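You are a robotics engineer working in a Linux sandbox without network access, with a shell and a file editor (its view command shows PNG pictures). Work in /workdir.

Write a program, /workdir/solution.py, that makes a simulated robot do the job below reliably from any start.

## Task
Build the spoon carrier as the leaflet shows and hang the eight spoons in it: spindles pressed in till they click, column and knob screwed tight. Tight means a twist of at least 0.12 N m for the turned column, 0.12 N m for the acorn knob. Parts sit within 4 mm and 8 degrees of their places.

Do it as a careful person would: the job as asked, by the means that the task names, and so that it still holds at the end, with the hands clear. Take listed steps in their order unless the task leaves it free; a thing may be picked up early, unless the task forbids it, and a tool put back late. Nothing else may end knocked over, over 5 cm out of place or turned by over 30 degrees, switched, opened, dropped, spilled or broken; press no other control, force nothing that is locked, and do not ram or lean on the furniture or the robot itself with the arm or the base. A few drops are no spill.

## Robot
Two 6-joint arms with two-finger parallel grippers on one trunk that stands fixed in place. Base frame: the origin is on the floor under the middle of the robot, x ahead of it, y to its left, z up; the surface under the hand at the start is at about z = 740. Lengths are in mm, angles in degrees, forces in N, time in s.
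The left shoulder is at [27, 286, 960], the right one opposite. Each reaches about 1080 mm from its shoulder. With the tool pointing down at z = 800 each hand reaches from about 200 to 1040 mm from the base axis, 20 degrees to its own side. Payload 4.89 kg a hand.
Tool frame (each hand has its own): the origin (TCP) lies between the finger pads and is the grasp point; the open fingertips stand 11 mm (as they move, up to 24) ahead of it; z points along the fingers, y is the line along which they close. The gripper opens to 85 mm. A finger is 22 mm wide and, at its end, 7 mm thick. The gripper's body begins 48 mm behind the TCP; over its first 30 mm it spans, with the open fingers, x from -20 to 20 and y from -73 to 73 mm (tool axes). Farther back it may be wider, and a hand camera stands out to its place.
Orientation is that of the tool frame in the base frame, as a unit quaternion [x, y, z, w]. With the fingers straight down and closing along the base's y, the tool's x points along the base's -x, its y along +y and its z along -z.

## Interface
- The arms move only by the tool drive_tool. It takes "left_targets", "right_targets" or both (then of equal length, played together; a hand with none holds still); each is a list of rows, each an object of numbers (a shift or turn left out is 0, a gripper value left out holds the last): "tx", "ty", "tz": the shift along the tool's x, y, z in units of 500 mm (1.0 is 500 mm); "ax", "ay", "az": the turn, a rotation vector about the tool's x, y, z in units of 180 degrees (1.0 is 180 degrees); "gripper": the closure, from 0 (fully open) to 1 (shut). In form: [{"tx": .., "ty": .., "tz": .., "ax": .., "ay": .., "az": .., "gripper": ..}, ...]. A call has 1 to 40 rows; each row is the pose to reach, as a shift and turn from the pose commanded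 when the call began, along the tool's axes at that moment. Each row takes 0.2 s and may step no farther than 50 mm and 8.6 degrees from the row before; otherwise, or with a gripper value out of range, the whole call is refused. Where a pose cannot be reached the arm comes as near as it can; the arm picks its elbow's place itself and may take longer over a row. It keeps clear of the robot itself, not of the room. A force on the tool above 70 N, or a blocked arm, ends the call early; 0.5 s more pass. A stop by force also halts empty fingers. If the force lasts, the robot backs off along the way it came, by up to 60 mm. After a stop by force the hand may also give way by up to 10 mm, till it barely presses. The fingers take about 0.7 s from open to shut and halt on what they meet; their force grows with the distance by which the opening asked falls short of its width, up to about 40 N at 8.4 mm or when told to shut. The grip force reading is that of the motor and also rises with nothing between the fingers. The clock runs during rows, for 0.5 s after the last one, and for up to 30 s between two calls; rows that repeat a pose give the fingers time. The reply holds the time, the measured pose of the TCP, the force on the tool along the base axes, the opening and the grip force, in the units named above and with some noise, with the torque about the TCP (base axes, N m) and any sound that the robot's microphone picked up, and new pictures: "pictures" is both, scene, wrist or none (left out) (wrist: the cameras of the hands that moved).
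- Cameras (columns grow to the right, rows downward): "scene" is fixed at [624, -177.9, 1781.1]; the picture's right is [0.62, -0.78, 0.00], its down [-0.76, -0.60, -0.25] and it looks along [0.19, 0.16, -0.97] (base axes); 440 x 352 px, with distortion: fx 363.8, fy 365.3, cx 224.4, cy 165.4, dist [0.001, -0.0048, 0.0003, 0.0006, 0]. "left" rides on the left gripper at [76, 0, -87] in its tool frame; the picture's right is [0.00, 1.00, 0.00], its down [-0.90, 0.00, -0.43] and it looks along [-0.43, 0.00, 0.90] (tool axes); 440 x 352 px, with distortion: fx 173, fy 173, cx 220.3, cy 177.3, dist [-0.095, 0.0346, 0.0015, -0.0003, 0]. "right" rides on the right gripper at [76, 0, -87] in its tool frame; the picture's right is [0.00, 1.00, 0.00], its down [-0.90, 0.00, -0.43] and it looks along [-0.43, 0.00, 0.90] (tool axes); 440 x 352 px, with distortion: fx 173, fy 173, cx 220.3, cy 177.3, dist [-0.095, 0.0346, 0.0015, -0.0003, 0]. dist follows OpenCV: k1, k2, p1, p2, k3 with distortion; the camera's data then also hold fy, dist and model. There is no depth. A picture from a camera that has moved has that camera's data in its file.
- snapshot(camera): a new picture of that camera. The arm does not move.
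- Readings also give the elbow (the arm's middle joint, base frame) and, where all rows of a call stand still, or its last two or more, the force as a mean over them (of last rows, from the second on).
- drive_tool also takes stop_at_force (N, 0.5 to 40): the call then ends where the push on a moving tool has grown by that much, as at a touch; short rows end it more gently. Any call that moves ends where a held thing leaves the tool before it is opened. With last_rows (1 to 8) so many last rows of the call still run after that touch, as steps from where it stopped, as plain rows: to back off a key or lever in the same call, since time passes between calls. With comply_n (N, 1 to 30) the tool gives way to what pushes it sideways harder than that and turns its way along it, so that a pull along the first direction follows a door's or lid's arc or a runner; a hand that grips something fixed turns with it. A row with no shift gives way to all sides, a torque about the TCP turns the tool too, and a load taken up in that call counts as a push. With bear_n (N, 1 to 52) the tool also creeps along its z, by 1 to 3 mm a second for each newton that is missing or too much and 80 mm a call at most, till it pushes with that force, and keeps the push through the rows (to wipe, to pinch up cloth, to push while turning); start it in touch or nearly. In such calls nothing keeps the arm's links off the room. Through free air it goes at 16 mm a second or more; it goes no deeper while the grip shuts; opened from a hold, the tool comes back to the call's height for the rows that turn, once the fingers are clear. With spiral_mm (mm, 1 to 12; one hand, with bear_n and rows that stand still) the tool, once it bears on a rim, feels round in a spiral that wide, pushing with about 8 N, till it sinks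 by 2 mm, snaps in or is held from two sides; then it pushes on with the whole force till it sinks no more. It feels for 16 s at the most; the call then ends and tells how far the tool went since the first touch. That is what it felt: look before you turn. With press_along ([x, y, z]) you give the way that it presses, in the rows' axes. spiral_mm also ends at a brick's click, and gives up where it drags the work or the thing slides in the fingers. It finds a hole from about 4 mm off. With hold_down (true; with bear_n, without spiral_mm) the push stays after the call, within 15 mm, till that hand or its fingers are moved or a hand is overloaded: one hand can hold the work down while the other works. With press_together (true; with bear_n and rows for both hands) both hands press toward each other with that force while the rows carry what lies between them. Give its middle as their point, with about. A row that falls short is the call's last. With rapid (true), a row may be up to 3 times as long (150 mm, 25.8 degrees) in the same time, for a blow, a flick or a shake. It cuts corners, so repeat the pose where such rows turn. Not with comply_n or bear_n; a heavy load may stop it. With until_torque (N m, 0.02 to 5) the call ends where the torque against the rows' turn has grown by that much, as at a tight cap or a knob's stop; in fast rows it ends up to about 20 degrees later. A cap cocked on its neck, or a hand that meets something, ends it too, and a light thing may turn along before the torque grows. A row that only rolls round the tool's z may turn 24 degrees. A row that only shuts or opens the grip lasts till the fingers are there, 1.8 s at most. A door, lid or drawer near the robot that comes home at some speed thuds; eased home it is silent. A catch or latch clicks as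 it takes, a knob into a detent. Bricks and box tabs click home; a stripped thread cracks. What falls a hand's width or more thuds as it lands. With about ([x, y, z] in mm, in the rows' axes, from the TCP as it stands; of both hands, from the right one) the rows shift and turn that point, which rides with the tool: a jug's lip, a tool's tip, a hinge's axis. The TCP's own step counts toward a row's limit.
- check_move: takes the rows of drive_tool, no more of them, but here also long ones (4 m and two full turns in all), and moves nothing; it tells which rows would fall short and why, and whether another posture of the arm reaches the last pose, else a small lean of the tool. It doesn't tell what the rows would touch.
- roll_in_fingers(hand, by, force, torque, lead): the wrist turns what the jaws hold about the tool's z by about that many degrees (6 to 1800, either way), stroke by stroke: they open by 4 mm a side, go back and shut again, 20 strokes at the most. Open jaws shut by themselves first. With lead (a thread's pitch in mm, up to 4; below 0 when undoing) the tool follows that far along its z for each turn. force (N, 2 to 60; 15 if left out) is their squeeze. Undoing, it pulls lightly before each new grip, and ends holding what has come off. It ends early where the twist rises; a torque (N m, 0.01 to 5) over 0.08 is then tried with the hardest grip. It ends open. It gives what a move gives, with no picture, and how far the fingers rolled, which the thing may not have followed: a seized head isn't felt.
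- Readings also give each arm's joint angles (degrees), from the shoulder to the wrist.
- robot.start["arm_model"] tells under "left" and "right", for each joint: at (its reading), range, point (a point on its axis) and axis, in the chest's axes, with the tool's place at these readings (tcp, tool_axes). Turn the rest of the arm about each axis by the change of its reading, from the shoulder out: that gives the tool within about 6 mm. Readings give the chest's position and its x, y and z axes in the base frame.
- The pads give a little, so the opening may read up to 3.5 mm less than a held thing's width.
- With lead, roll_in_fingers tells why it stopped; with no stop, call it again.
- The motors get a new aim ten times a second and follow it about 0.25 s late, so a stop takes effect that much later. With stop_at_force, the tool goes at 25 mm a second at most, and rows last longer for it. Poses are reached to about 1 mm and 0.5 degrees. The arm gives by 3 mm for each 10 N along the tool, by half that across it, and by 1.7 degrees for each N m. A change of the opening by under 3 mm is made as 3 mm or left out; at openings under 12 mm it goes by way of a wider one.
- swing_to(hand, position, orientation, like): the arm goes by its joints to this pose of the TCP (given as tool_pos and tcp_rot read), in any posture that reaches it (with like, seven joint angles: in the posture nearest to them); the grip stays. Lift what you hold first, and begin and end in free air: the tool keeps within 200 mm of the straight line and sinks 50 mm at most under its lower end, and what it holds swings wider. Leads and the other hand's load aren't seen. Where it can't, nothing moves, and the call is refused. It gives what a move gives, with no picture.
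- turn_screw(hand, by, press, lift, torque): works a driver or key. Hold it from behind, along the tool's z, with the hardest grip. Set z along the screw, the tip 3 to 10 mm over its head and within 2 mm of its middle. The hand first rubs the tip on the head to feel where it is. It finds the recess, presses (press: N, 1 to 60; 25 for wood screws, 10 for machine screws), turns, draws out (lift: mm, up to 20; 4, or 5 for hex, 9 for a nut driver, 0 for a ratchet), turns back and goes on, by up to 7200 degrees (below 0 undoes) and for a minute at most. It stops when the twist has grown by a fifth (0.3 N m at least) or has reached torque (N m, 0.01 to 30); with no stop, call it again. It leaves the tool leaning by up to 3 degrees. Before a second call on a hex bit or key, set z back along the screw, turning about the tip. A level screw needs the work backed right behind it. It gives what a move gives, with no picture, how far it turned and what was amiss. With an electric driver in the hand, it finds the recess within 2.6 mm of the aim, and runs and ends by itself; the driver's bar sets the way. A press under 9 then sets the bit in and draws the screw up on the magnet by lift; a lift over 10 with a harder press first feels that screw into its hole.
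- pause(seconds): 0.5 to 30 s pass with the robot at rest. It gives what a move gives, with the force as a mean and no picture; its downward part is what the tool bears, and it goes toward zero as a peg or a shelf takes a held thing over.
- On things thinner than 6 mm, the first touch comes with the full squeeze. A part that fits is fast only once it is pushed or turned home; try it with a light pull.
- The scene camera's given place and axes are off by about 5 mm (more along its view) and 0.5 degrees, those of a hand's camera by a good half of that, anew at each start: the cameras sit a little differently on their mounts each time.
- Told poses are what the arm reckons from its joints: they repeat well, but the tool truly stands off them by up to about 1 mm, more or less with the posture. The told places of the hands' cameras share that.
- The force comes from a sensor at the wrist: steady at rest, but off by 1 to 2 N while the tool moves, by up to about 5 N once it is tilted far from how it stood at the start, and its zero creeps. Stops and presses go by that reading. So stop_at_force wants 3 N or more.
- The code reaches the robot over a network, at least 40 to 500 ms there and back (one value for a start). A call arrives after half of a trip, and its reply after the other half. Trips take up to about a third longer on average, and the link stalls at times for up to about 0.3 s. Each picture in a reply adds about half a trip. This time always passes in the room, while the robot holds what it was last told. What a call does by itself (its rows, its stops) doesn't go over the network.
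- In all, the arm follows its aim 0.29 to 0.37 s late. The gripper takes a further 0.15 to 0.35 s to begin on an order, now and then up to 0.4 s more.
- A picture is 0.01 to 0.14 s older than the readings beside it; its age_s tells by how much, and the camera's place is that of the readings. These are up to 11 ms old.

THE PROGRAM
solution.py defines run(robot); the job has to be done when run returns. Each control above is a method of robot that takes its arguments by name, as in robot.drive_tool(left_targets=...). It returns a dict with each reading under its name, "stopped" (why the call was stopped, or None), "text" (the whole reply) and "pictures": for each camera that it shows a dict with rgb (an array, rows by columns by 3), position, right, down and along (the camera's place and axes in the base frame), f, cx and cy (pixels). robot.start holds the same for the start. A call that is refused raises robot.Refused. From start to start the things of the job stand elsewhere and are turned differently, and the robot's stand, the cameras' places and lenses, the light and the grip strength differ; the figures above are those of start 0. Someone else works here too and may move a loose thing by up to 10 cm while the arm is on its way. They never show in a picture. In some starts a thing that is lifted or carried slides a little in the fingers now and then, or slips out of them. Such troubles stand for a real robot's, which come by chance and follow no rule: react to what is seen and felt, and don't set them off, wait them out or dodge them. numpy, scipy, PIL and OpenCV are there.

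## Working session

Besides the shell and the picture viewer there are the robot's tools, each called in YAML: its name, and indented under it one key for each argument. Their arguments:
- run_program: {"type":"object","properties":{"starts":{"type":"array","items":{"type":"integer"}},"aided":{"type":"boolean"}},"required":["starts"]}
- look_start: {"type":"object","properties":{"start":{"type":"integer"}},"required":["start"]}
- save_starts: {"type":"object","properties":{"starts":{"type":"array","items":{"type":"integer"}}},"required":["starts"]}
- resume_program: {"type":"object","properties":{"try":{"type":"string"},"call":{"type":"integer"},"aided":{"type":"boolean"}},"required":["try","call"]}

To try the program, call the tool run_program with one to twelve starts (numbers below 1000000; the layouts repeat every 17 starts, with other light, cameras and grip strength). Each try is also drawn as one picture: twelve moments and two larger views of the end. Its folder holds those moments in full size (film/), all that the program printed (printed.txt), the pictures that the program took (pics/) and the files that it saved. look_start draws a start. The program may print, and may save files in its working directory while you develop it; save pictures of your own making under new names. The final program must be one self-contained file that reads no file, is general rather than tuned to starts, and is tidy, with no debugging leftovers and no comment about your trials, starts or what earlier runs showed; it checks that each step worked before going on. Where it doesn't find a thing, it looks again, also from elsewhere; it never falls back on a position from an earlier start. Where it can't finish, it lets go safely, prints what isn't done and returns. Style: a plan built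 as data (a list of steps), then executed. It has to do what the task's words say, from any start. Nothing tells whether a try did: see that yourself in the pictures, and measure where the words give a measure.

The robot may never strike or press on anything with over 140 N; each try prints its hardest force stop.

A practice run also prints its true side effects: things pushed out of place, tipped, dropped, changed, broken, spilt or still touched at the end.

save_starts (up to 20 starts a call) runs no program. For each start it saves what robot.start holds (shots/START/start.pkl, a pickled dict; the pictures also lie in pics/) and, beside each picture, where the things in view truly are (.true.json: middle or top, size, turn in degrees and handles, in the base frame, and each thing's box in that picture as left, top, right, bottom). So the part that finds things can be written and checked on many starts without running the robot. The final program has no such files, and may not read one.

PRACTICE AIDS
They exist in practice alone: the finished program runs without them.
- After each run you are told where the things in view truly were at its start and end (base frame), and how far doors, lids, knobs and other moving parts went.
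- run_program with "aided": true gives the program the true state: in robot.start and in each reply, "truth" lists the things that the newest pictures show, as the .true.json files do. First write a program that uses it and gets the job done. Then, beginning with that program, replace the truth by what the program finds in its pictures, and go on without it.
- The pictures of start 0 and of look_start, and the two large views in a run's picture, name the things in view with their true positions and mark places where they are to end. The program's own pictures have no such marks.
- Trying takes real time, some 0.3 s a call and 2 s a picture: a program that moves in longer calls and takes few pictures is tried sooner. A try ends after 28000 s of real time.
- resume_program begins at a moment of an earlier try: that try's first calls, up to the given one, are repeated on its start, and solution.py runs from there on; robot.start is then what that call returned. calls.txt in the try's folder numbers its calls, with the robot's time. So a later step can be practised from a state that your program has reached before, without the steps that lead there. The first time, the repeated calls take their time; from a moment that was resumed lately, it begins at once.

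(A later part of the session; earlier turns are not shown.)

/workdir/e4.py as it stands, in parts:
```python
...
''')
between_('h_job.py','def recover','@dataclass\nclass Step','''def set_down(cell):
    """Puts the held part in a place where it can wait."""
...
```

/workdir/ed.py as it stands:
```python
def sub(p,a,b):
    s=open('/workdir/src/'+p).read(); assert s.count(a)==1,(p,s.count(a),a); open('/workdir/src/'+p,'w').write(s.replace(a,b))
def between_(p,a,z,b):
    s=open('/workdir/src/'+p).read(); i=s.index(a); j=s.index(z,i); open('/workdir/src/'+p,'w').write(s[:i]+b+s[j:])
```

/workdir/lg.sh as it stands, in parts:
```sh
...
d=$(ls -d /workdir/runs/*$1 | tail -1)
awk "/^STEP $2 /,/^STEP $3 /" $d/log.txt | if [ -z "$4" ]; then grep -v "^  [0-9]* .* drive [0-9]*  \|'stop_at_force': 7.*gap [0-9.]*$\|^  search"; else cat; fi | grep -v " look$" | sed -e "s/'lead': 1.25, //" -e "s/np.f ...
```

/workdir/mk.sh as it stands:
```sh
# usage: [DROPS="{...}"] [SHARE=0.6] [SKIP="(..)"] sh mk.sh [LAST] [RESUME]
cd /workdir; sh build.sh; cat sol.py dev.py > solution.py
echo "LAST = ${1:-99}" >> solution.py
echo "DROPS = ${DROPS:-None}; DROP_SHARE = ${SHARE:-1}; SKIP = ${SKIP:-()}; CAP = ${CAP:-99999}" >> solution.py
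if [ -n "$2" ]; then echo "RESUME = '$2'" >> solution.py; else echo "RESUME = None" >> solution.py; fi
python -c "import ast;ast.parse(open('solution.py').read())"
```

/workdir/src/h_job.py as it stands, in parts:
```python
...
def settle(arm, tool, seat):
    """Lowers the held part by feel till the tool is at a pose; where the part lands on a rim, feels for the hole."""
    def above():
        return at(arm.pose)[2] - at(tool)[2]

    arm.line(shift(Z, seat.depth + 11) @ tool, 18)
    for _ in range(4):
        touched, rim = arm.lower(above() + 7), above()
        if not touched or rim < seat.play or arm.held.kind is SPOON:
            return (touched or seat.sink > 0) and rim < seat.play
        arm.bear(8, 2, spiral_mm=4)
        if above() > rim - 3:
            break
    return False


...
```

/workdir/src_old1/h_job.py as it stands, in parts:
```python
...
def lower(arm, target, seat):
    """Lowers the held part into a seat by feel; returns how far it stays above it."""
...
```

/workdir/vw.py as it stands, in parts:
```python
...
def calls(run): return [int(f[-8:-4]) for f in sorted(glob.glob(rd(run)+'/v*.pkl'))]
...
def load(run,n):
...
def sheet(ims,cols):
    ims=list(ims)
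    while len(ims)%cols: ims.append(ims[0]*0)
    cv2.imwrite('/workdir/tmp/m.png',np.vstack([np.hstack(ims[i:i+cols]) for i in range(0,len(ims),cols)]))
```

```bash
cd /workdir; sed -n '478,600p' runs/034_start116/log.txt | grep -v " look$" | sed -e "s/; the commanded.*//" -e "s/  */ /g" -e "s/, 'press_along.*]}/}/" | cut -c1-170; for s in 107 108 109 110 111 113 114 115 116 117 118; do echo $s $(grep -c DEVDROP runs/034_start$s/log.txt) $(grep ^TROUBLE runs/034_start$s/log.txt | grep -v "drive call3 drive call3" | sed 's/<.*//; s/TROUBLE//' | sort | uniq -c | tr '\n' ';'); done
```

```text
FIND spindle 0.5 moved [ 2.8 8.3 -11.5] 161.5deg err [ 2.3 46.9 -18. ] tilt 90/0
 365 1010s l drive 7 [919.3 398.8 833. ] lean11 F [1. 0. 1.7] Tz-0.04 gap 84.7
 367 1013s l drive 9 [852. 383.7 846.4] lean24 F [1.3 0.7 0.1] Tz-0.03 gap 84.7
 369 1016s l drive 9 [868.8 362.9 855.7] lean21 F [0.9 0.2 1.8] Tz-0.04 gap 84.7
 locate spindle [881. 350.8 763. ] tilt 90 0.51 
FIND spindle 0.52 moved [-0.3 -0.1 -0. ] 1.2deg err [ 2. 46.8 -18. ] tilt 90/0
 371 1022s l drive 5 [865.7 361.9 875.5] lean3 F [1.4 0.6 0.8] Tz-0.06 gap 84.7
 373 1025s l drive 9 [852. 341.7 875.3] lean24 F [1.1 0.8 0. ] Tz-0.05 gap 84.7
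 locate spindle block [899.1 327.8 747.8] tilt 0 0.51 
FIND spindle block 0.51 moved [-0.3 0.3 0. ] 0.2deg kid err [41. 39. 0.5] tilt 0/0
PICK spindle left grasp 11 [881. 350.8 763. ] -> [878. 342.6 747. ] spindle block
 375 1032s l drive 14 [837.7 334.6 821.9] lean32 F [0.8 1. 0.3] Tz-0.05 gap 24.7
CONFIRM spindle [0.49] moved [0. 0. 0.] 0.0deg err [ 2. 46.8 -18. ] tilt 90/0
 377 1034s l drive 2 [840.7 336.1 817.9] lean32 F [1.1 0.8 0.8] Tz-0.05 gap 24.7
 378 1037s l drive 11 {'stop_at_force': 7} [859.8 343.2 783.5] lean32 F [1. 0.9 0.4] Tz-0.06 gap 24.7
 379 1039s l drive 3 {'stop_at_force': 4} [859.7 343.1 783. ] lean32 F [0.3 1.1 3.7] Tz-0.08 gap 24.7
 380 1040s l drive 1 [859.6 343.2 781.9] lean32 F [0.3 1.4 3.4] Tz-0.01 gap 12.0
 381 1042s l drive 4 [859.9 343.3 820.6] lean32 F [ 1.3 0.9 -0.5] Tz-0.07 gap 12.0
 382 1048s l drive 21 [873.5 356.5 897.3] lean47 F [0.5 0.5 1.2] Tz-0.03 gap 12.0
 383 1050s l drive 7 [877.3 360.7 885.9] lean57 F [-0.3 0.6 2.4] Tz0.10 gap 12.0
 384 1051s l drive 2 [878.2 361.4 885.8] lean58 F [-0.5 0.2 2.1] Tz0.12 gap 12.0
 385 1053s l drive 5 [877.7 361.9 824.4] lean58 F [-0.2 0.3 2.7] Tz0.09 gap 12.0
 386 1055s l drive 12 {'stop_at_force': 4} [878. 362.1 815.1] lean58 F [0.4 0.8 3.4] Tz0.08 gap 12.0 STOP stopped in row 7 (left hand): the force on the tool changed by a
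 387 1073s l drive 2 {'bear_n': 8, 'press_along': [-0.8472350573409277, -0.001500584948393724, 0.5312160632523529], 'spiral_mm': 4} [879.1 362.8 811.8] lean58 F [-3.2 1.5
 TEXT ['the left tool went since the first touch=[0.9, 0.5, -3.2]']
 388 1074s l drive 2 [879.7 362.5 811.7] lean58 F [-0.6 -0.3 2.9] Tz0.06 gap 12.0
 389 1075s l drive 7 {'stop_at_force': 4} [879.6 362.5 811.7] lean58 F [ 0.2 -0.1 2.8] Tz0.04 gap 12.0 STOP stopped in row 3 (left hand): the force on the tool changed by
 390 1093s l drive 2 {'bear_n': 8, 'press_along': [-0.8476031953394298, 0.0016564870071800186, 0.5306280046333622], 'spiral_mm': 4} [879.9 363.2 809.2] lean58 F [-4. -0.1
 TEXT ['the left tool went since the first touch=[0.4, 0.4, -2.5]']
 391 1094s l drive 2 [880.9 363. 809.3] lean58 F [-2.9 0.9 5.9] Tz0.05 gap 12.0
SETTLE False [3.1 1.5 5.1]
 392 1097s l drive 7 [878.1 361.2 885.8] lean58 F [-0.1 0.6 1.6] Tz0.05 gap 12.0
 393 1098s l drive 2 [878.2 361.4 885.8] lean58 F [0. 0.6 2.1] Tz0.04 gap 12.0
 394 1099s l drive 2 [877.6 362.3 886.3] lean58 F [0.2 0.5 1.4] Tz0.02 gap 12.0
 395 1101s l drive 5 [877.3 361.4 823.8] lean57 F [0.6 0.6 2.2] Tz-0.01 gap 12.0
 396 1104s l drive 11 {'stop_at_force': 4} [877.2 361.5 809.5] lean57 F [0.3 0.2 3.3] Tz0.04 gap 12.0 STOP stopped in row 8 (left hand): the force on the tool changed by 
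 397 1119s l drive 2 {'bear_n': 8, 'press_along': [-0.8421653344207178, -0.0007955497188591454, 0.5392188021579786], 'spiral_mm': 4} [877.5 356.4 798.5] lean58 F [0. 1. 3
 TEXT ['the left tool went since the first touch=[0.2, -5.3, -11.1]']
 398 1121s l drive 3 {'stop_at_force': 4} [877.5 356.5 798.5] lean58 F [-0.2 0.7 4.9] Tz0.03 gap 12.0
SETTLE False [-0.3 -5. -5.7]
 399 1123s l drive 8 [878.4 361.1 884.5] lean58 F [-0.1 0.6 1.8] Tz0.07 gap 12.0
 400 1124s l drive 2 [877.5 364.4 886.6] lean58 F [0.1 0.7 1.6] Tz0.03 gap 12.0
 401 1126s l drive 2 [877.4 364.2 885.3] lean58 F [0.5 0.3 1.1] Tz-0.02 gap 12.0
 402 1128s l drive 5 [878.2 364.7 825.4] lean58 F [-0.2 0.3 2.2] Tz0.08 gap 12.0
 403 1131s l drive 12 {'stop_at_force': 4} [878.3 364.5 798.4] lean58 F [0.3 0.3 3. ] Tz0.02 gap 12.0 STOP stopped in row 12 (left hand): the force on the tool changed by
SETTLE True [ 0.5 0. -5.8]
 404 1133s l drive 1 [878.3 364.4 798.4] lean58 F [0.2 0.8 1.9] Tz0.03 gap 25.2
 405 1135s l drive 4 [877.9 403.3 822. ] lean58 F [-0.2 0.7 1.5] Tz0.05 gap 25.2
PICK spindle left grasp 0 [878. 342.6 781.5] -> [643.1 101.6 854.5] slotted wheel
 406 1139s l drive 15 [877.9 342.1 856.7] lean0 F [1.5 1.1 1.4] Tz-0.03 gap 22.1
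CONFIRM spindle block [0.03] moved [0. 0. 0.] 0.0deg kid err [18. 51. 0.5] tilt 0/0
TROUBLE the spindle block isn't where it was < attempt mount3 mount carry pick3 pick2 pick
 408 1141s l drive 3 [933.5 362.4 875.7] lean3 F [1.4 0.6 1.1] Tz-0.03 gap 22.1
 409 1143s l drive 1 [933.5 362.3 875.8] lean3 F [1.5 0.7 0.9] Tz-0.04 gap 85.2
 411 1145s l drive 6 [899.2 414.1 853.6] lean31 F [1.4 0.3 1.3] Tz-0.08 gap 85.2
 413 1148s l drive 9 [873.5 301.7 879.8] lean33 F [ 1.7 1.7 -0.2] Tz-0.06 gap 85.2
 locate spindle block [924.3 314.8 747.8] tilt 0 0.38 
FIND spindle block 0.38 moved [ 25.2 -12.9 0. ] 4.5deg kid err [44.2 36.4 0.5] tilt 0/0
PICK spindle left grasp 0 [904.3 331.3 781.5] -> [719.2 111. 854.5] slotted wheel
 415 1153s l drive 7 [903.9 331.9 856.4] lean0 F [1.4 0.9 1.1] Tz-0.04 gap 22.8
CONFIRM spindle block [0.56] moved [0. 0. 0.] 0.0deg kid err [44.2 36.4 0.5] tilt 0/0
 417 1155s l drive 2 [904.5 330.8 850.5] lean0 F [1.5 1.2 1.4] Tz-0.02 gap 22.8
 418 1158s l drive 11 {'stop_at_force': 7} [904.1 331.6 811.2] lean0 F [1.5 0.9 1.6] Tz-0.02 gap 22.8
 419 1159s l drive 1 [904.2 331.5 811.1] lean0 F [1.6 1.2 1.2] Tz-0.02 gap 0.0
 420 1161s l drive 1 [904.2 331.5 811.1] lean0 F [1.7 0.9 1.3] Tz-0.02 gap 22.8
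 421 1163s l drive 4 [904.9 331.5 856.3] lean0 F [2.1 1.1 0.5] Tz-0.03 gap 22.8
TROUBLE the fingers didn't close properly on the spindle < mount3 mount carry pick3 pick2 pick close_on
GIVEN UP ON spindle
STEP 8 press in spindle 4 call 421 cpu 165
 422 1165s l drive 5 [954.3 358.7 874. ] lean6 F [1.2 1. 0.8] Tz-0.03 gap 22.8
 423 1167s l drive 1 [954.3 358.6 874.2] lean6 F [1.3 0.8 0.9] Tz-0.04 gap 85.2
 425 1170s l drive 9 [924.2 429.1 822.1] lean39 F [1.3 0.9 2.1] Tz-0.09 gap 85.2
 427 1173s l drive 10 [924.3 306.5 883.9] lean21 F [1.9 1.3 0.7] Tz0.04 gap 85.2
 locate spindle block [922.9 314. 747.8] tilt 0 0.57 
FIND spindle block 0.57 moved [-1.3 -0.8 0. ] 0.1deg kid err [42.9 35.5 0.5] tilt 0/0
PICK spindle left grasp 0 [900.4 292.6 781.5] -> [672.1 50.5 854.5] slotted wheel
 429 1178s l drive 10 [900.4 292.8 857. ] lean0 F [1.9 1.4 1.1] Tz-0.02 gap 22.3
CONFIRM spindle block [0.57] moved [0. 0. 0.] 0.0deg kid err [42.9 35.5 0.5] tilt 0/0
 431 1180s l drive 2 [900.3 292.4 850.7] lean0 F [1.8 1.3 1.5] Tz-0.02 gap 22.3
 432 1183s l drive 11 {'stop_at_force': 7} [900.4 292.4 811.3] lean0 F [1.7 0.8 1.4] Tz-0.02 gap 22.3
 433 1185s l drive 1 [900.4 292.4 811.3] lean0 F [2.2 0.9 1. ] Tz-0.01 gap 12.0
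 434 1187s l drive 7 [900.2 292.5 893.1] lean0 F [2. 0.7 0. ] Tz-0.05 gap 12.0
 435 1191s l drive 13 [ 671.8 50.7 1005.7] lean0 F [1.9 0.8 1.1] Tz-0.01 gap 12.0
CONFIRM slotted wheel [0.69] moved [ 0.3 -1. 0. ] 0.2deg err [-0.6 -0.5 0.5] tilt 0/0 dyaw 0.3
 437 1193s l drive 2 [ 672.5 49.8 1004.5] lean0 F [1.7 1.6 0.9] Tz-0.02 gap 12.0
 438 1195s l drive 5 [672.8 49.1 940.2] lean0 F [2.2 0.7 1. ] Tz-0.03 gap 12.0
 439 1197s l drive 12 {'stop_at_force': 4} [673.2 49.2 920.4] lean0 F [2. 1.4 1.9] Tz-0.02 gap 12.0 STOP stopped in row 10 (left hand): the force on the tool changed by a
SETTLE True [ 0.8 -0.2 1.6]
 440 1200s l drive 7 {'bear_n': 20} [673.1 47.8 917.3] lean0 F [ 0.3 -0.7 15.8] Tz-0.03 gap 12.0 HEARD snap
 441 1201s l drive 2 [672.7 48.3 917.6] lean0 F [1.8 0.4 3.6] Tz-0.04 gap 12.0
 442 1202s l drive 1 [672.8 48.4 915.5] lean0 F [1.5 1.2 1.6] Tz-0.01 gap 22.8
 443 1204s l drive 4 [672.4 49.2 960.7] lean0 F [2.2 0.9 0.4] Tz-0.06 gap 22.8
STEP 9 press in spindle 5 call 443 cpu 167
PICK spindle left grasp 0 [897.7 254.7 781.5] -> [694.3 129.5 854.5] slotted wheel
 444 1210s l drive 17 [898.9 253.4 857.1] lean0 F [1.2 0.9 0.7] Tz-0.02 gap 22.8
CONFIRM spindle block [0.57] moved [0. 0. 0.] 0.0deg kid err [45.9 73.5 0.5] tilt 0/0
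 446 1212s l drive 2 [898.1 255.4 850.4] lean0 F [1.7 1.2 1.3] Tz-0.03 gap 22.8
 447 1215s l drive 11 {'stop_at_force': 7} [897.1 254. 811.1] lean0 F [1.9 1. 1.1] Tz-0.01 gap 22.8
 448 1217s l drive 1 [897.2 254. 811.2] lean0 F [1.4 1.1 1.2] Tz-0.02 gap 12.0
 449 1219s l drive 7 [897.3 254.5 893.4] lean0 F [1.8 1.2 0. ] Tz-0.04 gap 12.0
 450 1221s l drive 8 [ 693.7 129.4 1005.6] lean0 F [1.7 1.2 0.1] Tz-0.05 gap 12.0
CONFIRM slotted wheel [0.81] moved [0.7 1. 0. ] 1.2deg err [-1. 0.5 0.5] tilt 0/0 dyaw -0.5
 452 1223s l drive 2 [ 693.9 129.4 1005.1] lean0 F [1.5 0.6 0.6] Tz-0.04 gap 12.0
 453 1225s l drive 5 [693.6 130.6 938.7] lean1 F [1.7 0.5 1.1] Tz-0.02 gap 12.0
 454 1228s l drive 11 {'stop_at_force': 4} [693.6 129.8 925.6] lean1 F [1.8 0.8 0.6] Tz-0.05 gap 12.0 STOP stopped in row 8 (left hand): the force on the tool changed by 
107 5 1 the fingers didn't close properly on the spindle ;
108 5 1 the spindle slipped out of the fingers ;
109 4 1 the fingers met something on their way to the spindle ; 2 the spindle slipped out of the fingers ;
110 5 1 the spindle wasn't found ;
111 5 1 the fingers didn't close properly on the spindle ; 3 the spindle slipped out of the fingers ;
113 5 1 the fingers met something on their way to the spindle ; 2 the spindle slipped out of the fingers ;
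114 5 1 the fingers didn't close properly on the spindle ;
115 5 1 the slotted wheel isn't where it was ;
116 4 1 the fingers didn't close properly on the spindle ; 1 the spindle block isn't where it was ;
117 5 1 the spindle slipped out of the fingers ;
118 5 5 no hand gets at the spindle ; 1 the spindle slipped out of the fingers ; 1 the spindle wasn't found ;
```

```bash
cd /workdir; export OMP_NUM_THREADS=1; cat > /tmp/e1.py <<'E'
from ed import *
sub('h_job.py','arm.lower(above() + 7), above()','arm.lower(max(above(), 0) + 7), above()')
E
PYTHONPATH=. python /tmp/e1.py; sh mk.sh; cat fake.py | head -80; python sigcheck.py | grep -v " top$"
```

```text
"""kinematic dry run: planning only"""
import sol,sys,time,pickle
from sol import *
np.set_printoptions(precision=1,suppress=True,linewidth=170)
class Fake:
    class Refused(Exception): pass
    def __init__(s):
        s.T={'left':pose((536,165,1004))@DOWN,'right':pose((632,-267,1092))@DOWN};s.g={'left':85.,'right':85.};s.t=0;s.start=s.rep();s.width=0;s.n=0
    def rep(s,**k):
        d=dict(stopped=None,clock=s.t)
        for h in HANDS: d.update({h+'_tool_pos':at(s.T[h]),h+'_tcp_rot':Rotation.from_matrix(s.T[h][:3,:3]).as_quat(),h+'_finger_gap':s.g[h],h+'_ft_torque':[0,0,0]})
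        d.update(k);return d
    def drive_tool(s,**k):
        h='left' if 'left_targets' in k else 'right';rows=k[h+'_targets'];assert len(rows)<=40
        P=np.array([s.T[h]]+[s.T[h]@pose(np.array([r['tx'],r['ty'],r['tz']])*500)@spin(np.array([r['ax'],r['ay'],r['az']])*180) for r in rows])
        D=inverse(P[:-1])@P[1:];assert norm(at(D)).max()<48 and norm(rotation_vector(D)).max()<8.2,(norm(at(D)).max(),norm(rotation_vector(D)).max())
        s.T[h]=P[-1];s.t+=.2*len(rows)+.8
        if 'stop_at_force' in k and s.cell.arms[h].held is not None: s.T[h]=shift(Z,7)@P[-1];return s.rep(stopped='force') if len(rows)<21 or norm(at(D[-1]))<.1 else (s.T.__setitem__(h,P[-1]) or s.rep())
        if 'gripper' in rows[-1]: s.g[h]=max((1-rows[-1]['gripper'])*85,s.width)
        if 'bear_n' in k: return s.rep(heard='snap',stopped='x')
        if 'until_torque' in k: return s.rep(stopped='torque grew')
        return s.rep()
    def roll_in_fingers(s,**k): s.t+=140;return s.rep(stopped='x',**{'fingers rolled':720})
def dry(w,front,verbose=False):
    r=Fake();cell=Cell(r);r.cell=cell;W=cell.world;K={k.name:k for k in (LEAFLET,RACK,BLOCK,SLOTTED,SMALL,FOOT,COLUMN,KNOB)}
    W.things=[Thing(K[n],T) for n,T in w];W.front=front
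    b=W.one(BLOCK)
    if b.pose[1,0]>0: b.local=b.local@turn(Z,180)
    for kind,(holder,places,*_) in SUPPLY.items(): W.things+=[Thing(kind,l,W.one(holder)) for l in places]
    class V:
        def __init__(s,arm): s.eye=at(arm.pose@pose(CAMERA));r.t+=.5;r.n+=1
    Arm.look=lambda a:V(a);sol.confirm=lambda *a:True
    sol.locate=lambda w,t,*a:(1,t.pose,None)
    def co(arm,part,tool,hold):
        r.width=hold.width;CO(arm,part,tool,hold);r.width=0
    def tw(arm):
        return .2
    log=[]
    def pk(arm,m):
        c=handling(W,m.part.kind,[seat_of(m.part)],[m.part],[m.grasp],[arm.name])[0].min();c2=handling(W,m.part.kind,[m.seat],[m.part],[m.grasp],[arm.name])[0].min()
        j=[g is m.grasp for g in m.part.kind.grasps].index(True)
        log.append(f"{m.part.kind.name[:3]}{'' if m.seat.in_carrier else '>'}:{arm.name[0]}{j}/{c:.0f}/{c2:.0f}");PK(arm,m)
    sol.close_on,sol.pick,sol.twist=co,pk,tw
    t=time.time();ok=True
    for st in PLAN[1:]:
        if not attempt(cell,st): ok=False;break
    print('OK' if ok else 'FAIL',W.site[:2].round(),f'{r.t:.0f}s {r.n}pics cpu{time.time()-t:.0f}',' '.join(log),flush=True)
    return ok
CO,PK=sol.close_on,sol.pick
if __name__=='__main__':
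    W=pickle.load(open('tmp/worlds.pkl','rb'))
    for i in map(int,sys.argv[1:]):
        print(i,end=' ');dry(W[i][:-1],W[i][-1][1])
```

```bash
cd /workdir; export OMP_NUM_THREADS=1; python fake.py 0 | cut -c1-200; tail -4 solution.py
```

```text
0 OK [692. -16.] 1124s 68pics cpu70 sma>:l0/0/0 foo>:l4/0/0 kno>:r8/2/0 col>:l101/5/4 col:l5/0/0 slo:l0/0/0 spi:l1/0/0 spi:l0/0/0 spi:l0/0/0 spi:l0/0/0 spi:l0/0/0 spi:l1/0/0 spi:l1/0/0 spi:l3/1/2 sma:
    log("DONE"); print("DONE", STATE["clock"])
LAST = 99
DROPS = None; DROP_SHARE = 1; SKIP = (); CAP = 99999
RESUME = None
```

run_program:
  starts: [112,5096,5031,5091,5012,5061,5066,5089]
  aided: true

```text
start 112: the program ran to its end; ended at 2075 s after 866 calls; force stops 0; side effects: none; picture: runs/040_start112/film.png
truly, at the start (base frame, mm): round foot middle [984.0, 77.0, 766.0], turned 92.0 degrees; slotted wheel middle [706.0, 317.0, 751.0], turned -34.0 degrees; small wheel middle [772.0, 79.0, 751.0], turned 94.0 degrees; boxwood spoon middle [860.0, -134.0, 829.0], turned -113.0 degrees; boxwood spoon middle [838.0, -186.0, 829.0], turned -113.0 degrees; boxwood spoon middle [816.0, -237.0, 829.0], turned -113.0 degrees; boxwood spoon middle [794.0, -289.0, 829.0], turned -113.0 degrees; boxwood spoon middle [912.0, -156.0, 829.0], turned -113.0 degrees; boxwood spoon middle [890.0, -208.0, 829.0], turned -113.0 degrees; boxwood spoon middle [868.0, -259.0, 829.0], turned -113.0 degrees; boxwood spoon middle [846.0, -311.0, 829.0], turned -113.0 degrees; turned column middle [1016.0, 288.0, 770.0], turned -70.0 degrees; acorn knob middle [709.0, -126.0, 753.0], turned -157.0 degrees; turned spindle middle [878.0, 334.0, 781.0], turned -91.0 degrees; turned spindle middle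 [878.0, 296.0, 781.0], turned -91.0 degrees; turned spindle middle [877.0, 258.0, 781.0], turned -91.0 degrees
truly, at the end (base frame, mm): round foot middle [691.0, 8.0, 766.0], turned 76.0 degrees; slotted wheel middle [691.0, 9.0, 865.0], turned -133.0 degrees; small wheel middle [721.0, -400.0, 751.0], turned 89.0 degrees; boxwood spoon middle [860.0, -134.0, 829.0], turned -113.0 degrees; boxwood spoon middle [838.0, -186.0, 829.0], turned -113.0 degrees; boxwood spoon middle [816.0, -237.0, 829.0], turned -113.0 degrees; boxwood spoon middle [794.0, -289.0, 829.0], turned -113.0 degrees; boxwood spoon middle [912.0, -156.0, 829.0], turned -113.0 degrees; boxwood spoon middle [890.0, -208.0, 829.0], turned -113.0 degrees; boxwood spoon middle [868.0, -259.0, 829.0], turned -113.0 degrees; boxwood spoon middle [846.0, -311.0, 829.0], turned -113.0 degrees; turned column middle [691.0, 8.0, 865.0], turned 94.0 degrees; acorn knob middle [744.0, -150.0, 759.0], turned 90.0 degrees; turned spindle middle [879.0, 334.0, 781.0], turned -90.0 degrees; turned spindle middle [729.0, -6.0, 890.0], turned -163.0 degrees; turned spindle middle [880.0, 258.0, 781.0], turned -91.0 degrees
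NOT DONE press in spindle 3

start 5096: the program ran to its end; ended at 1442 s after 519 calls; force stops 0; side effects: none; picture: runs/040_start5096/film.png
truly, at the start (base frame, mm): round foot middle [776.0, 86.0, 766.0], turned 96.0 degrees; slotted wheel middle [703.0, 564.0, 751.0], turned 155.0 degrees; small wheel middle [751.0, 260.0, 751.0], turned 154.0 degrees; boxwood spoon middle [800.0, -111.0, 829.0], turned -72.0 degrees; boxwood spoon middle [818.0, -164.0, 829.0], turned -72.0 degrees; boxwood spoon middle [835.0, -217.0, 829.0], turned -72.0 degrees; boxwood spoon middle [853.0, -271.0, 829.0], turned -72.0 degrees; boxwood spoon middle [853.0, -93.0, 829.0], turned -72.0 degrees; boxwood spoon middle [871.0, -147.0, 829.0], turned -72.0 degrees; boxwood spoon middle [888.0, -200.0, 829.0], turned -72.0 degrees; boxwood spoon middle [906.0, -253.0, 829.0], turned -72.0 degrees; turned column middle [909.0, 482.0, 761.0], turned 30.0 degrees; acorn knob middle [925.0, 23.0, 753.0], turned -54.0 degrees; turned spindle middle [884.0, 358.0, 781.0], turned -96.0 degrees; turned spindle middle [880.0, 320.0, 781.0], turned -96.0 degrees; turned spindle middle [876.0, 282.0, 781.0], turned -96.0 degrees
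truly, at the end (base frame, mm): round foot middle [691.0, 58.0, 766.0], turned 97.0 degrees; slotted wheel middle [691.0, 58.0, 865.0], turned 48.0 degrees; small wheel middle [691.0, 58.0, 927.0], turned 93.0 degrees; boxwood spoon middle [738.0, 110.0, 844.0], turned 138.0 degrees; boxwood spoon middle [696.0, -13.0, 844.0], turned 3.0 degrees; boxwood spoon middle [620.0, 53.0, 844.0], turned -87.0 degrees; boxwood spoon middle [643.0, 5.0, 844.0], turned -42.0 degrees; boxwood spoon middle [762.0, 62.0, 844.0], turned 93.0 degrees; boxwood spoon middle [688.0, 128.0, 844.0], turned -177.0 degrees; boxwood spoon middle [743.0, 10.0, 844.0], turned 48.0 degrees; boxwood spoon middle [639.0, 106.0, 844.0], turned -132.0 degrees; turned column middle [691.0, 58.0, 865.0], turned 136.0 degrees; acorn knob middle [691.0, 58.0, 958.0], turned 23.0 degrees; turned spindle middle [708.0, 21.0, 890.0], turned 123.0 degrees; turned spindle middle [652.0, 72.0, 890.0], turned 167.0 degrees; turned spindle middle [673.0, 95.0, 890.0], turned -160.0 degrees
DONE 1442.3

start 5031: the program ran to its end; ended at 1498 s after 530 calls; force stops 0; side effects: none; picture: runs/040_start5031/film.png
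truly, at the start (base frame, mm): round foot middle [715.0, -196.0, 766.0], turned -84.0 degrees; slotted wheel middle [706.0, 359.0, 751.0], turned -103.0 degrees; small wheel middle [680.0, 125.0, 751.0], turned 21.0 degrees; boxwood spoon middle [828.0, -233.0, 829.0], turned -90.0 degrees; boxwood spoon middle [828.0, -289.0, 829.0], turned -90.0 degrees; boxwood spoon middle [828.0, -345.0, 829.0], turned -90.0 degrees; boxwood spoon middle [828.0, -401.0, 829.0], turned -90.0 degrees; boxwood spoon middle [884.0, -233.0, 829.0], turned -90.0 degrees; boxwood spoon middle [884.0, -289.0, 829.0], turned -90.0 degrees; boxwood spoon middle [884.0, -345.0, 829.0], turned -90.0 degrees; boxwood spoon middle [884.0, -401.0, 829.0], turned -90.0 degrees; turned column middle [855.0, 353.0, 771.0], turned 129.0 degrees; acorn knob middle [871.0, -120.0, 753.0], turned -69.0 degrees; turned spindle middle [888.0, 301.0, 781.0], turned -81.0 degrees; turned spindle middle [894.0, 264.0, 781.0], turned -81.0 degrees; turned spindle middle [900.0, 226.0, 781.0], turned -81.0 degrees
truly, at the end (base frame, mm): round foot middle [693.0, -17.0, 766.0], turned -80.0 degrees; slotted wheel middle [692.0, -17.0, 865.0], turned -47.0 degrees; small wheel middle [693.0, -16.0, 927.0], turned -2.0 degrees; boxwood spoon middle [761.0, -19.0, 844.0], turned 88.0 degrees; boxwood spoon middle [742.0, 31.0, 844.0], turned 133.0 degrees; boxwood spoon middle [621.0, -14.0, 844.0], turned -92.0 degrees; boxwood spoon middle [639.0, -64.0, 844.0], turned -48.0 degrees; boxwood spoon middle [739.0, -67.0, 844.0], turned 43.0 degrees; boxwood spoon middle [694.0, 52.0, 844.0], turned 178.0 degrees; boxwood spoon middle [645.0, 35.0, 844.0], turned -137.0 degrees; boxwood spoon middle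 [688.0, -87.0, 844.0], turned -1.0 degrees; turned column middle [693.0, -17.0, 865.0], turned 163.0 degrees; acorn knob middle [693.0, -17.0, 958.0], turned -101.0 degrees; turned spindle middle [709.0, 21.0, 890.0], turned -150.0 degrees; turned spindle middle [675.0, -54.0, 890.0], turned -18.0 degrees; turned spindle middle [706.0, -55.0, 890.0], turned -150.0 degrees
DONE 1498.3

start 5091: the program ran to its end; ended at 1476 s after 520 calls; force stops 0; side effects: none; picture: runs/040_start5091/film.png
truly, at the start (base frame, mm): round foot middle [947.0, 19.0, 766.0], turned -78.0 degrees; slotted wheel middle [717.0, 314.0, 751.0], turned 153.0 degrees; small wheel middle [715.0, 41.0, 751.0], turned 37.0 degrees; boxwood spoon middle [776.0, -198.0, 829.0], turned -71.0 degrees; boxwood spoon middle [794.0, -251.0, 829.0], turned -71.0 degrees; boxwood spoon middle [812.0, -304.0, 829.0], turned -71.0 degrees; boxwood spoon middle [830.0, -357.0, 829.0], turned -71.0 degrees; boxwood spoon middle [829.0, -179.0, 829.0], turned -71.0 degrees; boxwood spoon middle [847.0, -232.0, 829.0], turned -71.0 degrees; boxwood spoon middle [865.0, -285.0, 829.0], turned -71.0 degrees; boxwood spoon middle [883.0, -338.0, 829.0], turned -71.0 degrees; turned column middle [1004.0, 239.0, 755.0], turned -24.0 degrees; acorn knob middle [737.0, -75.0, 753.0], turned -42.0 degrees; turned spindle middle [903.0, 264.0, 781.0], turned -94.0 degrees; turned spindle middle [901.0, 227.0, 781.0], turned -94.0 degrees; turned spindle middle [899.0, 189.0, 781.0], turned -94.0 degrees
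truly, at the end (base frame, mm): round foot middle [690.0, 54.0, 766.0], turned -32.0 degrees; slotted wheel middle [690.0, 53.0, 865.0], turned 38.0 degrees; small wheel middle [690.0, 54.0, 927.0], turned 38.0 degrees; boxwood spoon middle [745.0, 96.0, 844.0], turned 126.0 degrees; boxwood spoon middle [681.0, -17.0, 844.0], turned -10.0 degrees; boxwood spoon middle [621.0, 63.0, 844.0], turned -100.0 degrees; boxwood spoon middle [634.0, 9.0, 844.0], turned -54.0 degrees; boxwood spoon middle [760.0, 44.0, 844.0], turned 83.0 degrees; boxwood spoon middle [699.0, 122.0, 844.0], turned 172.0 degrees; boxwood spoon middle [733.0, -3.0, 844.0], turned 38.0 degrees; boxwood spoon middle [648.0, 108.0, 844.0], turned -142.0 degrees; turned column middle [690.0, 54.0, 865.0], turned 24.0 degrees; acorn knob middle [690.0, 54.0, 958.0], turned -167.0 degrees; turned spindle middle [669.0, 18.0, 890.0], turned -113.0 degrees; turned spindle middle [710.0, 89.0, 890.0], turned -159.0 degrees; turned spindle middle [730.0, 64.0, 890.0], turned -36.0 degrees
DONE 1476.3

start 5012: the program ran to its end; ended at 1443 s after 480 calls; force stops 0; side effects: none; picture: runs/040_start5012/film.png
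truly, at the start (base frame, mm): round foot middle [998.0, -7.0, 766.0], turned -94.0 degrees; slotted wheel middle [721.0, 444.0, 751.0], turned -132.0 degrees; small wheel middle [737.0, 215.0, 751.0], turned -1.0 degrees; boxwood spoon middle [687.0, -101.0, 829.0], turned -57.0 degrees; boxwood spoon middle [717.0, -149.0, 829.0], turned -57.0 degrees; boxwood spoon middle [747.0, -196.0, 829.0], turned -57.0 degrees; boxwood spoon middle [777.0, -243.0, 829.0], turned -57.0 degrees; boxwood spoon middle [734.0, -71.0, 829.0], turned -57.0 degrees; boxwood spoon middle [764.0, -118.0, 829.0], turned -57.0 degrees; boxwood spoon middle [794.0, -166.0, 829.0], turned -57.0 degrees; boxwood spoon middle [824.0, -213.0, 829.0], turned -57.0 degrees; turned column middle [859.0, 143.0, 755.0], turned -155.0 degrees; acorn knob middle [730.0, 101.0, 753.0], turned -153.0 degrees; turned spindle middle [879.0, 341.0, 781.0], turned -89.0 degrees; turned spindle middle [879.0, 303.0, 781.0], turned -89.0 degrees; turned spindle middle [880.0, 265.0, 781.0], turned -89.0 degrees
truly, at the end (base frame, mm): round foot middle [692.0, 103.0, 766.0], turned 141.0 degrees; slotted wheel middle [692.0, 103.0, 865.0], turned -144.0 degrees; small wheel middle [692.0, 102.0, 927.0], turned -54.0 degrees; boxwood spoon middle [704.0, 173.0, 844.0], turned 171.0 degrees; boxwood spoon middle [635.0, 61.0, 844.0], turned -54.0 degrees; boxwood spoon middle [623.0, 114.0, 844.0], turned -99.0 degrees; boxwood spoon middle [681.0, 32.0, 844.0], turned -9.0 degrees; boxwood spoon middle [749.0, 144.0, 844.0], turned 126.0 degrees; boxwood spoon middle [762.0, 91.0, 844.0], turned 81.0 degrees; boxwood spoon middle [650.0, 160.0, 844.0], turned -144.0 degrees; boxwood spoon middle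 [733.0, 44.0, 844.0], turned 36.0 degrees; turned column middle [692.0, 103.0, 865.0], turned -140.0 degrees; acorn knob middle [692.0, 103.0, 958.0], turned -114.0 degrees; turned spindle middle [714.0, 137.0, 890.0], turned 142.0 degrees; turned spindle middle [657.0, 124.0, 890.0], turned -28.0 degrees; turned spindle middle [732.0, 112.0, 890.0], turned 5.0 degrees
DONE 1442.8

start 5061: the program ran to its end; ended at 1782 s after 601 calls; force stops 0; side effects: none; picture: runs/040_start5061/film.png
truly, at the start (base frame, mm): round foot middle [886.0, 68.0, 766.0], turned -116.0 degrees; slotted wheel middle [701.0, 472.0, 751.0], turned 34.0 degrees; small wheel middle [697.0, 217.0, 751.0], turned 71.0 degrees; boxwood spoon middle [828.0, -126.0, 829.0], turned -107.0 degrees; boxwood spoon middle [812.0, -180.0, 829.0], turned -107.0 degrees; boxwood spoon middle [796.0, -233.0, 829.0], turned -107.0 degrees; boxwood spoon middle [780.0, -287.0, 829.0], turned -107.0 degrees; boxwood spoon middle [882.0, -142.0, 829.0], turned -107.0 degrees; boxwood spoon middle [865.0, -196.0, 829.0], turned -107.0 degrees; boxwood spoon middle [849.0, -249.0, 829.0], turned -107.0 degrees; boxwood spoon middle [833.0, -303.0, 829.0], turned -107.0 degrees; turned column middle [1059.0, 303.0, 755.0], turned 140.0 degrees; acorn knob middle [980.0, -101.0, 753.0], turned -42.0 degrees; turned spindle middle [884.0, 365.0, 781.0], turned -89.0 degrees; turned spindle middle [885.0, 327.0, 781.0], turned -89.0 degrees; turned spindle middle [885.0, 289.0, 781.0], turned -89.0 degrees
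truly, at the end (base frame, mm): round foot middle [699.0, 23.0, 766.0], turned -114.0 degrees; slotted wheel middle [699.0, 23.0, 865.0], turned -106.0 degrees; small wheel middle [699.0, 23.0, 927.0], turned 74.0 degrees; boxwood spoon middle [761.0, 57.0, 844.0], turned 119.0 degrees; boxwood spoon middle [680.0, -46.0, 844.0], turned -16.0 degrees; boxwood spoon middle [664.0, 82.0, 844.0], turned -151.0 degrees; boxwood spoon middle [718.0, 89.0, 844.0], turned 165.0 degrees; boxwood spoon middle [637.0, -13.0, 843.0], turned -61.0 degrees; boxwood spoon middle [630.0, 41.0, 844.0], turned -106.0 degrees; boxwood spoon middle [732.0, -40.0, 844.0], turned 29.0 degrees; boxwood spoon middle [767.0, 3.0, 844.0], turned 74.0 degrees; turned column middle [699.0, 23.0, 865.0], turned 96.0 degrees; acorn knob middle [699.0, 23.0, 958.0], turned 122.0 degrees; turned spindle middle [739.0, 27.0, 890.0], turned -93.0 degrees; turned spindle middle [704.0, -18.0, 890.0], turned -29.0 degrees; turned spindle middle [731.0, -3.0, 890.0], turned -90.0 degrees
DONE 1782.0

start 5066: the program ran to its end; ended at 1575 s after 501 calls; force stops 0; side effects: none; picture: runs/040_start5066/film.png
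truly, at the start (base frame, mm): round foot middle [889.0, -42.0, 766.0], turned -79.0 degrees; slotted wheel middle [749.0, 339.0, 751.0], turned -71.0 degrees; small wheel middle [715.0, 21.0, 751.0], turned -55.0 degrees; boxwood spoon middle [831.0, -181.0, 829.0], turned -101.0 degrees; boxwood spoon middle [820.0, -236.0, 829.0], turned -101.0 degrees; boxwood spoon middle [809.0, -291.0, 829.0], turned -101.0 degrees; boxwood spoon middle [798.0, -346.0, 829.0], turned -101.0 degrees; boxwood spoon middle [885.0, -192.0, 829.0], turned -101.0 degrees; boxwood spoon middle [875.0, -247.0, 829.0], turned -101.0 degrees; boxwood spoon middle [864.0, -302.0, 829.0], turned -101.0 degrees; boxwood spoon middle [853.0, -357.0, 829.0], turned -101.0 degrees; turned column middle [987.0, 207.0, 755.0], turned 155.0 degrees; acorn knob middle [976.0, -257.0, 753.0], turned -86.0 degrees; turned spindle middle [913.0, 300.0, 781.0], turned -98.0 degrees; turned spindle middle [907.0, 262.0, 781.0], turned -98.0 degrees; turned spindle middle [902.0, 224.0, 781.0], turned -98.0 degrees
truly, at the end (base frame, mm): round foot middle [690.0, -16.0, 766.0], turned -80.0 degrees; slotted wheel middle [690.0, -15.0, 865.0], turned -36.0 degrees; small wheel middle [691.0, -15.0, 927.0], turned -81.0 degrees; boxwood spoon middle [648.0, -71.0, 844.0], turned -36.0 degrees; boxwood spoon middle [622.0, -25.0, 844.0], turned -81.0 degrees; boxwood spoon middle [700.0, -83.0, 844.0], turned 8.0 degrees; boxwood spoon middle [732.0, 42.0, 844.0], turned 142.0 degrees; boxwood spoon middle [633.0, 27.0, 844.0], turned -126.0 degrees; boxwood spoon middle [746.0, -57.0, 844.0], turned 53.0 degrees; boxwood spoon middle [679.0, 55.0, 843.0], turned -171.0 degrees; boxwood spoon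 middle [760.0, -5.0, 844.0], turned 96.0 degrees; turned column middle [690.0, -16.0, 865.0], turned 17.0 degrees; acorn knob middle [690.0, -16.0, 958.0], turned -175.0 degrees; turned spindle middle [712.0, -50.0, 890.0], turned 127.0 degrees; turned spindle middle [681.0, -55.0, 890.0], turned -96.0 degrees; turned spindle middle [700.0, 25.0, 890.0], turned -157.0 degrees
DONE 1574.6

start 5089: the program ran to its end; ended at 1529 s after 563 calls; force stops 0; side effects: none; picture: runs/040_start5089/film.png
truly, at the start (base frame, mm): round foot middle [910.0, -124.0, 766.0], turned 107.0 degrees; slotted wheel middle [734.0, 329.0, 751.0], turned 16.0 degrees; small wheel middle [734.0, -14.0, 751.0], turned -142.0 degrees; boxwood spoon middle [895.0, -269.0, 829.0], turned -104.0 degrees; boxwood spoon middle [882.0, -323.0, 829.0], turned -104.0 degrees; boxwood spoon middle [869.0, -378.0, 829.0], turned -104.0 degrees; boxwood spoon middle [856.0, -432.0, 829.0], turned -104.0 degrees; boxwood spoon middle [950.0, -282.0, 829.0], turned -104.0 degrees; boxwood spoon middle [936.0, -336.0, 829.0], turned -104.0 degrees; boxwood spoon middle [923.0, -391.0, 829.0], turned -104.0 degrees; boxwood spoon middle [910.0, -445.0, 829.0], turned -104.0 degrees; turned column middle [1006.0, 6.0, 755.0], turned 50.0 degrees; acorn knob middle [678.0, -404.0, 753.0], turned 133.0 degrees; turned spindle middle [877.0, 190.0, 781.0], turned -89.0 degrees; turned spindle middle [877.0, 152.0, 781.0], turned -89.0 degrees; turned spindle middle [878.0, 114.0, 781.0], turned -89.0 degrees
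truly, at the end (base frame, mm): round foot middle [692.0, -18.0, 766.0], turned 109.0 degrees; slotted wheel middle [692.0, -17.0, 865.0], turned 39.0 degrees; small wheel middle [692.0, -17.0, 927.0], turned -141.0 degrees; boxwood spoon middle [638.0, -60.0, 844.0], turned -51.0 degrees; boxwood spoon middle [621.0, -10.0, 844.0], turned -96.0 degrees; boxwood spoon middle [737.0, -72.0, 844.0], turned 39.0 degrees; boxwood spoon middle [761.0, -26.0, 844.0], turned 85.0 degrees; boxwood spoon middle [700.0, 53.0, 844.0], turned 174.0 degrees; boxwood spoon middle [685.0, -86.0, 844.0], turned -5.0 degrees; boxwood spoon middle [648.0, 38.0, 844.0], turned -141.0 degrees; turned column middle [692.0, -18.0, 865.0], turned 78.0 degrees; acorn knob middle [692.0, -18.0, 958.0], turned -66.0 degrees; turned spindle middle [731.0, -6.0, 890.0], turned -37.0 degrees; turned spindle middle [704.0, -57.0, 890.0], turned -156.0 degrees; turned spindle middle [672.0, -53.0, 890.0], turned -21.0 degrees; turned spindle middle [656.0, 2.0, 890.0], turned -36.0 degrees
DONE 1529.0
```

```bash
cd /workdir; for s in 112 5096 5031 5091 5012 5061 5066 5089; do echo $s $(grep ^TROUBLE runs/040_start$s/log.txt | sed 's/<.*//; s/TROUBLE//' | sort | uniq -c | tr '\n' ';'); done; grep "^STEP\|^FIND\|^CONF\|^TROU\|locate\|^PICK" runs/040_start112/log.txt | sed -e 's/<.* attempt/</' -e "s/  */ /g" | cut -c1-140 | head -90
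```

```text
112 1 the spindle block isn't where it was ; 9 the spindle block wasn't found ;
5096 1 a pose is out of reach ;
5031 1 the foot isn't where it was ; 2 the spoon slipped out of the fingers ;
5091
5012 1 the column slipped out of the fingers ; 1 the fingers didn't close properly on the knob ;
5061 1 the small wheel slipped out of the fingers ; 1 the spindle slipped out of the fingers ;
5066
5089 1 the fingers didn't close properly on the spoon ;
STEP 0 find the parts call 0 cpu 1
STEP 1 set the foot where both hands reach it call 20 cpu 21
 locate small wheel [771.6 80.3 751. ] tilt 0 0.99 
FIND small wheel 1.0 moved [-0.2 0.6 0. ] 0.2deg err [-0.4 1.3 0. ] tilt 0/0 dyaw 0.4
PICK small wheel right grasp 0 [771.6 80.3 751. ] -> [ 720. -400. 740.] None
CONFIRM small wheel [1.01] moved [-1. 0.8 0. ] 0.6deg err [-1.4 2.1 0. ] tilt 0/0 dyaw 1.0
 locate foot [983.9 77.5 766. ] tilt 0 0.53 
FIND foot 0.53 moved [ 0.4 -0.5 0. ] 0.0deg err [-0.1 0.5 0. ] tilt 0/0
PICK foot left grasp 5 [983.9 77.5 766. ] -> [692. 8. 740.] None
CONFIRM foot [0.35] moved [ 0.8 -0.2 0. ] 0.0deg err [0.7 0.3 0. ] tilt 0/0
STEP 2 stand the knob ready call 54 cpu 24
 locate knob [ 792.2 -243.4 768.6] tilt 50 0.13 
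 locate knob [ 707. -251.4 832.7] tilt 81 0.08 
 locate knob [ 672.5 -254.8 833.3] tilt 85 0.10 
 locate knob [ 712.4 -121.7 753.3] tilt 90 0.12 
 locate knob [ 709.2 -124.3 753.3] tilt 90 0.37 
 locate knob [ 710.3 -125. 753.3] tilt 90 0.46 
FIND knob 0.47 moved [ 1.2 -0.3 0. ] 1.1deg err [1.3 1. 0.3] tilt 90/90
 locate knob [ 709.9 -124.9 753.3] tilt 90 0.48 
FIND knob 0.5 moved [-0.3 0.2 0. ] 0.5deg err [0.9 1.1 0.3] tilt 90/90
PICK knob right grasp 8 [ 709.9 -124.9 753.3] -> [ 745. -150. 740.] None
CONFIRM knob [0.44] moved [0. 0. 0.] 0.0deg err [0.9 1.1 0.3] tilt 90/90
STEP 3 screw the column tight onto the foot call 106 cpu 50
 locate column [1016.4 288.8 770.8] tilt 91 0.43 
FIND column 0.43 moved [ 0.1 -0.5 0.6] 0.9deg err [0.4 0.8 0.8] tilt 91/91
PICK column left grasp 10 [1016.4 288.8 770.8] -> [757.4 162.6 768. ] None
CONFIRM column [0.25] moved [0. 0. 0.] 0.0deg err [0.4 0.8 0.8] tilt 91/91
 locate column [817.4 99.1 756.2] tilt 90 0.36 
FIND column 0.36 moved [-1.6 -1. -7.7] 14.8deg err [0.4 0.1 1.2] tilt 90/90
 locate foot [691.3 9.3 766. ] tilt 0 0.50 
FIND foot 0.5 moved [-0.6 1.4 0. ] 0.5deg err [0.3 0.3 0. ] tilt 0/0
PICK column left grasp 7 [817.4 99.1 756.2] -> [691.3 9.3 781. ] foot
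CONFIRM column [0.44] moved [0. 0. 0.] 0.0deg err [0.4 0.1 1.2] tilt 90/90
CONFIRM foot [0.43] moved [-0.9 -0.1 0. ] 0.0deg err [-0.6 0.2 0. ] tilt 0/0
STEP 4 slide the slotted wheel onto the column call 181 cpu 88
 locate slotted wheel [706.4 317.4 751. ] tilt 0 0.82 
FIND slotted wheel 0.83 moved [0.1 0.5 0. ] 0.1deg err [0.4 0.4 0. ] tilt 0/0 dyaw 0.5
 locate foot [691. 8.2 766. ] tilt 0 0.42 
FIND foot 0.42 moved [ 0.7 -0.9 0. ] 0.0deg err [0. 0.2 0. ] tilt 0/0
PICK slotted wheel left grasp 0 [706.4 317.4 751. ] -> [691. 8.2 854.5] foot
CONFIRM slotted wheel [0.83] moved [-0.4 0.5 0. ] 0.1deg err [-0. 0.9 0. ] tilt 0/0 dyaw 0.4
STEP 5 press in spindle 1 call 203 cpu 91
 locate spindle block [901.6 298.6 747.8] tilt 0 0.18 
 locate spindle block [901.1 319.5 747.8] tilt 0 0.25 
FIND spindle block 0.25 moved [ 2.5 -2.3 0. ] 0.2deg kid err [2.2 0.5 0.5] tilt 0/0
PICK spindle left grasp 0 [880.1 296.5 781.5] -> [729.7 -7. 854.5] slotted wheel
CONFIRM spindle block [0.23] moved [0. 0. 0.] 0.0deg kid err [2.2 0.5 0.5] tilt 0/0
CONFIRM slotted wheel [0.64] moved [-1. 0.4 0. ] 0.4deg err [0. 0.6 0.5] tilt 0/0 dyaw -0.4
STEP 6 press in spindle 2 call 227 cpu 97
PICK spindle left grasp 0 [880. 220.5 781.5] -> [706.3 -29.5 854.5] slotted wheel
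CONFIRM spindle block [0.27] moved [0. 0. 0.] 0.0deg kid err [2.2 1.5 0.5] tilt 0/0
CONFIRM slotted wheel [0.64] moved [0.1 0.1 0. ] 0.3deg err [ 0.1 -0.2 0.5] tilt 0/0 dyaw 0.3
STEP 7 press in spindle 3 call 243 cpu 99
PICK spindle left grasp 0 [880.1 258.5 781.5] -> [728.4 24.9 854.5] slotted wheel
CONFIRM spindle block [0.17] moved [0. 0. 0.] 0.0deg kid err [1.2 0.5 0.5] tilt 0/0
TROUBLE the spindle block isn't where it was < mount carry pick2 pick
 locate spindle block [904. 298.5 747.8] tilt 0 0.12 
 locate spindle block [904.2 299.1 747.8] tilt 0 0.14 
 locate spindle block [903.4 332.5 747.8] tilt 0 0.14 
 locate spindle block [901.5 322.1 747.8] tilt 0 0.28 
 locate spindle block [912.9 336.8 747.8] tilt 0 0.06 
 locate spindle block [901.9 292.4 747.8] tilt 0 0.08 
 locate spindle block [902. 290.5 747.8] tilt 0 0.11 
 locate spindle block [901.4 321.6 747.8] tilt 0 0.30 
 locate spindle block [902.1 298.6 747.8] tilt 0 0.10 
 locate spindle block [901.9 295.9 747.8] tilt 0 0.11 
TROUBLE the spindle block wasn't found < recover find
FIND spindle block 0.3 moved [0.3 2.2 0. ] 0.2deg kid err [1.4 2.6 0.5] tilt 0/0
 locate spindle block [903.1 288.6 747.8] tilt 0 0.18 
 locate spindle block [903. 320.8 747.8] tilt 0 0.17 
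 locate spindle block [902.1 320.4 747.8] tilt 0 0.20 
 locate spindle block [901.7 320.8 747.8] tilt 0 0.22 
 locate spindle block [903. 254.9 747.8] tilt 0 0.10 
 locate spindle block [902.1 288. 747.8] tilt 0 0.11 
 locate spindle block [902.2 287.8 747.8] tilt 0 0.15 
 locate spindle block [901.3 321.6 747.8] tilt 0 0.29 
 locate spindle block [899.4 301. 747.8] tilt 0 0.15 
 locate spindle block [901.9 298.3 747.8] tilt 0 0.14 
TROUBLE the spindle block wasn't found < recover find
FIND spindle block 0.29 moved [-0.1 -0.1 0. ] 0.1deg kid err [1.2 2.5 0.5] tilt 0/0
 locate spindle block [901.3 253.9 747.8] tilt 0 0.11 
 locate spindle block [903.2 321.5 747.8] tilt 0 0.12 
 locate spindle block [903.3 335.4 747.8] tilt 0 0.12 
 locate spindle block [901.1 321.1 747.8] tilt 0 0.28 
 locate spindle block [902. 293.7 747.8] tilt 0 0.12 
 locate spindle block [902. 293.6 747.8] tilt 0 0.13 
 locate spindle block [901.9 291.9 747.8] tilt 0 0.16 
 locate spindle block [901.2 322.1 747.8] tilt 0 0.30 
 locate spindle block [902. 297.1 747.8] tilt 0 0.11 
 locate spindle block [902. 295.1 747.8] tilt 0 0.12 
```

```bash
cd /workdir; export OMP_NUM_THREADS=1; cat > c6.py <<'E'
from vw import *
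run=sys.argv[1];mat=sys.argv[2];ims=[];lo=[]
for n in map(int,sys.argv[3:]):
    n=min(calls(run),key=lambda c:abs(c-n));v=load(run,n)[0]
    ims.append(v.picture['rgb'][...,::-1].copy()); lo.append(cv2.cvtColor(((v.maps[mat]+.3)/1.3*255*v.open).clip(0,255).astype(np.uint8),cv2.COLOR_GRAY2BGR))
sheet(ims+lo,len(ims))
E
python c6.py 040_start112 pine 206 245 250 58
```

```text
(no output)
```

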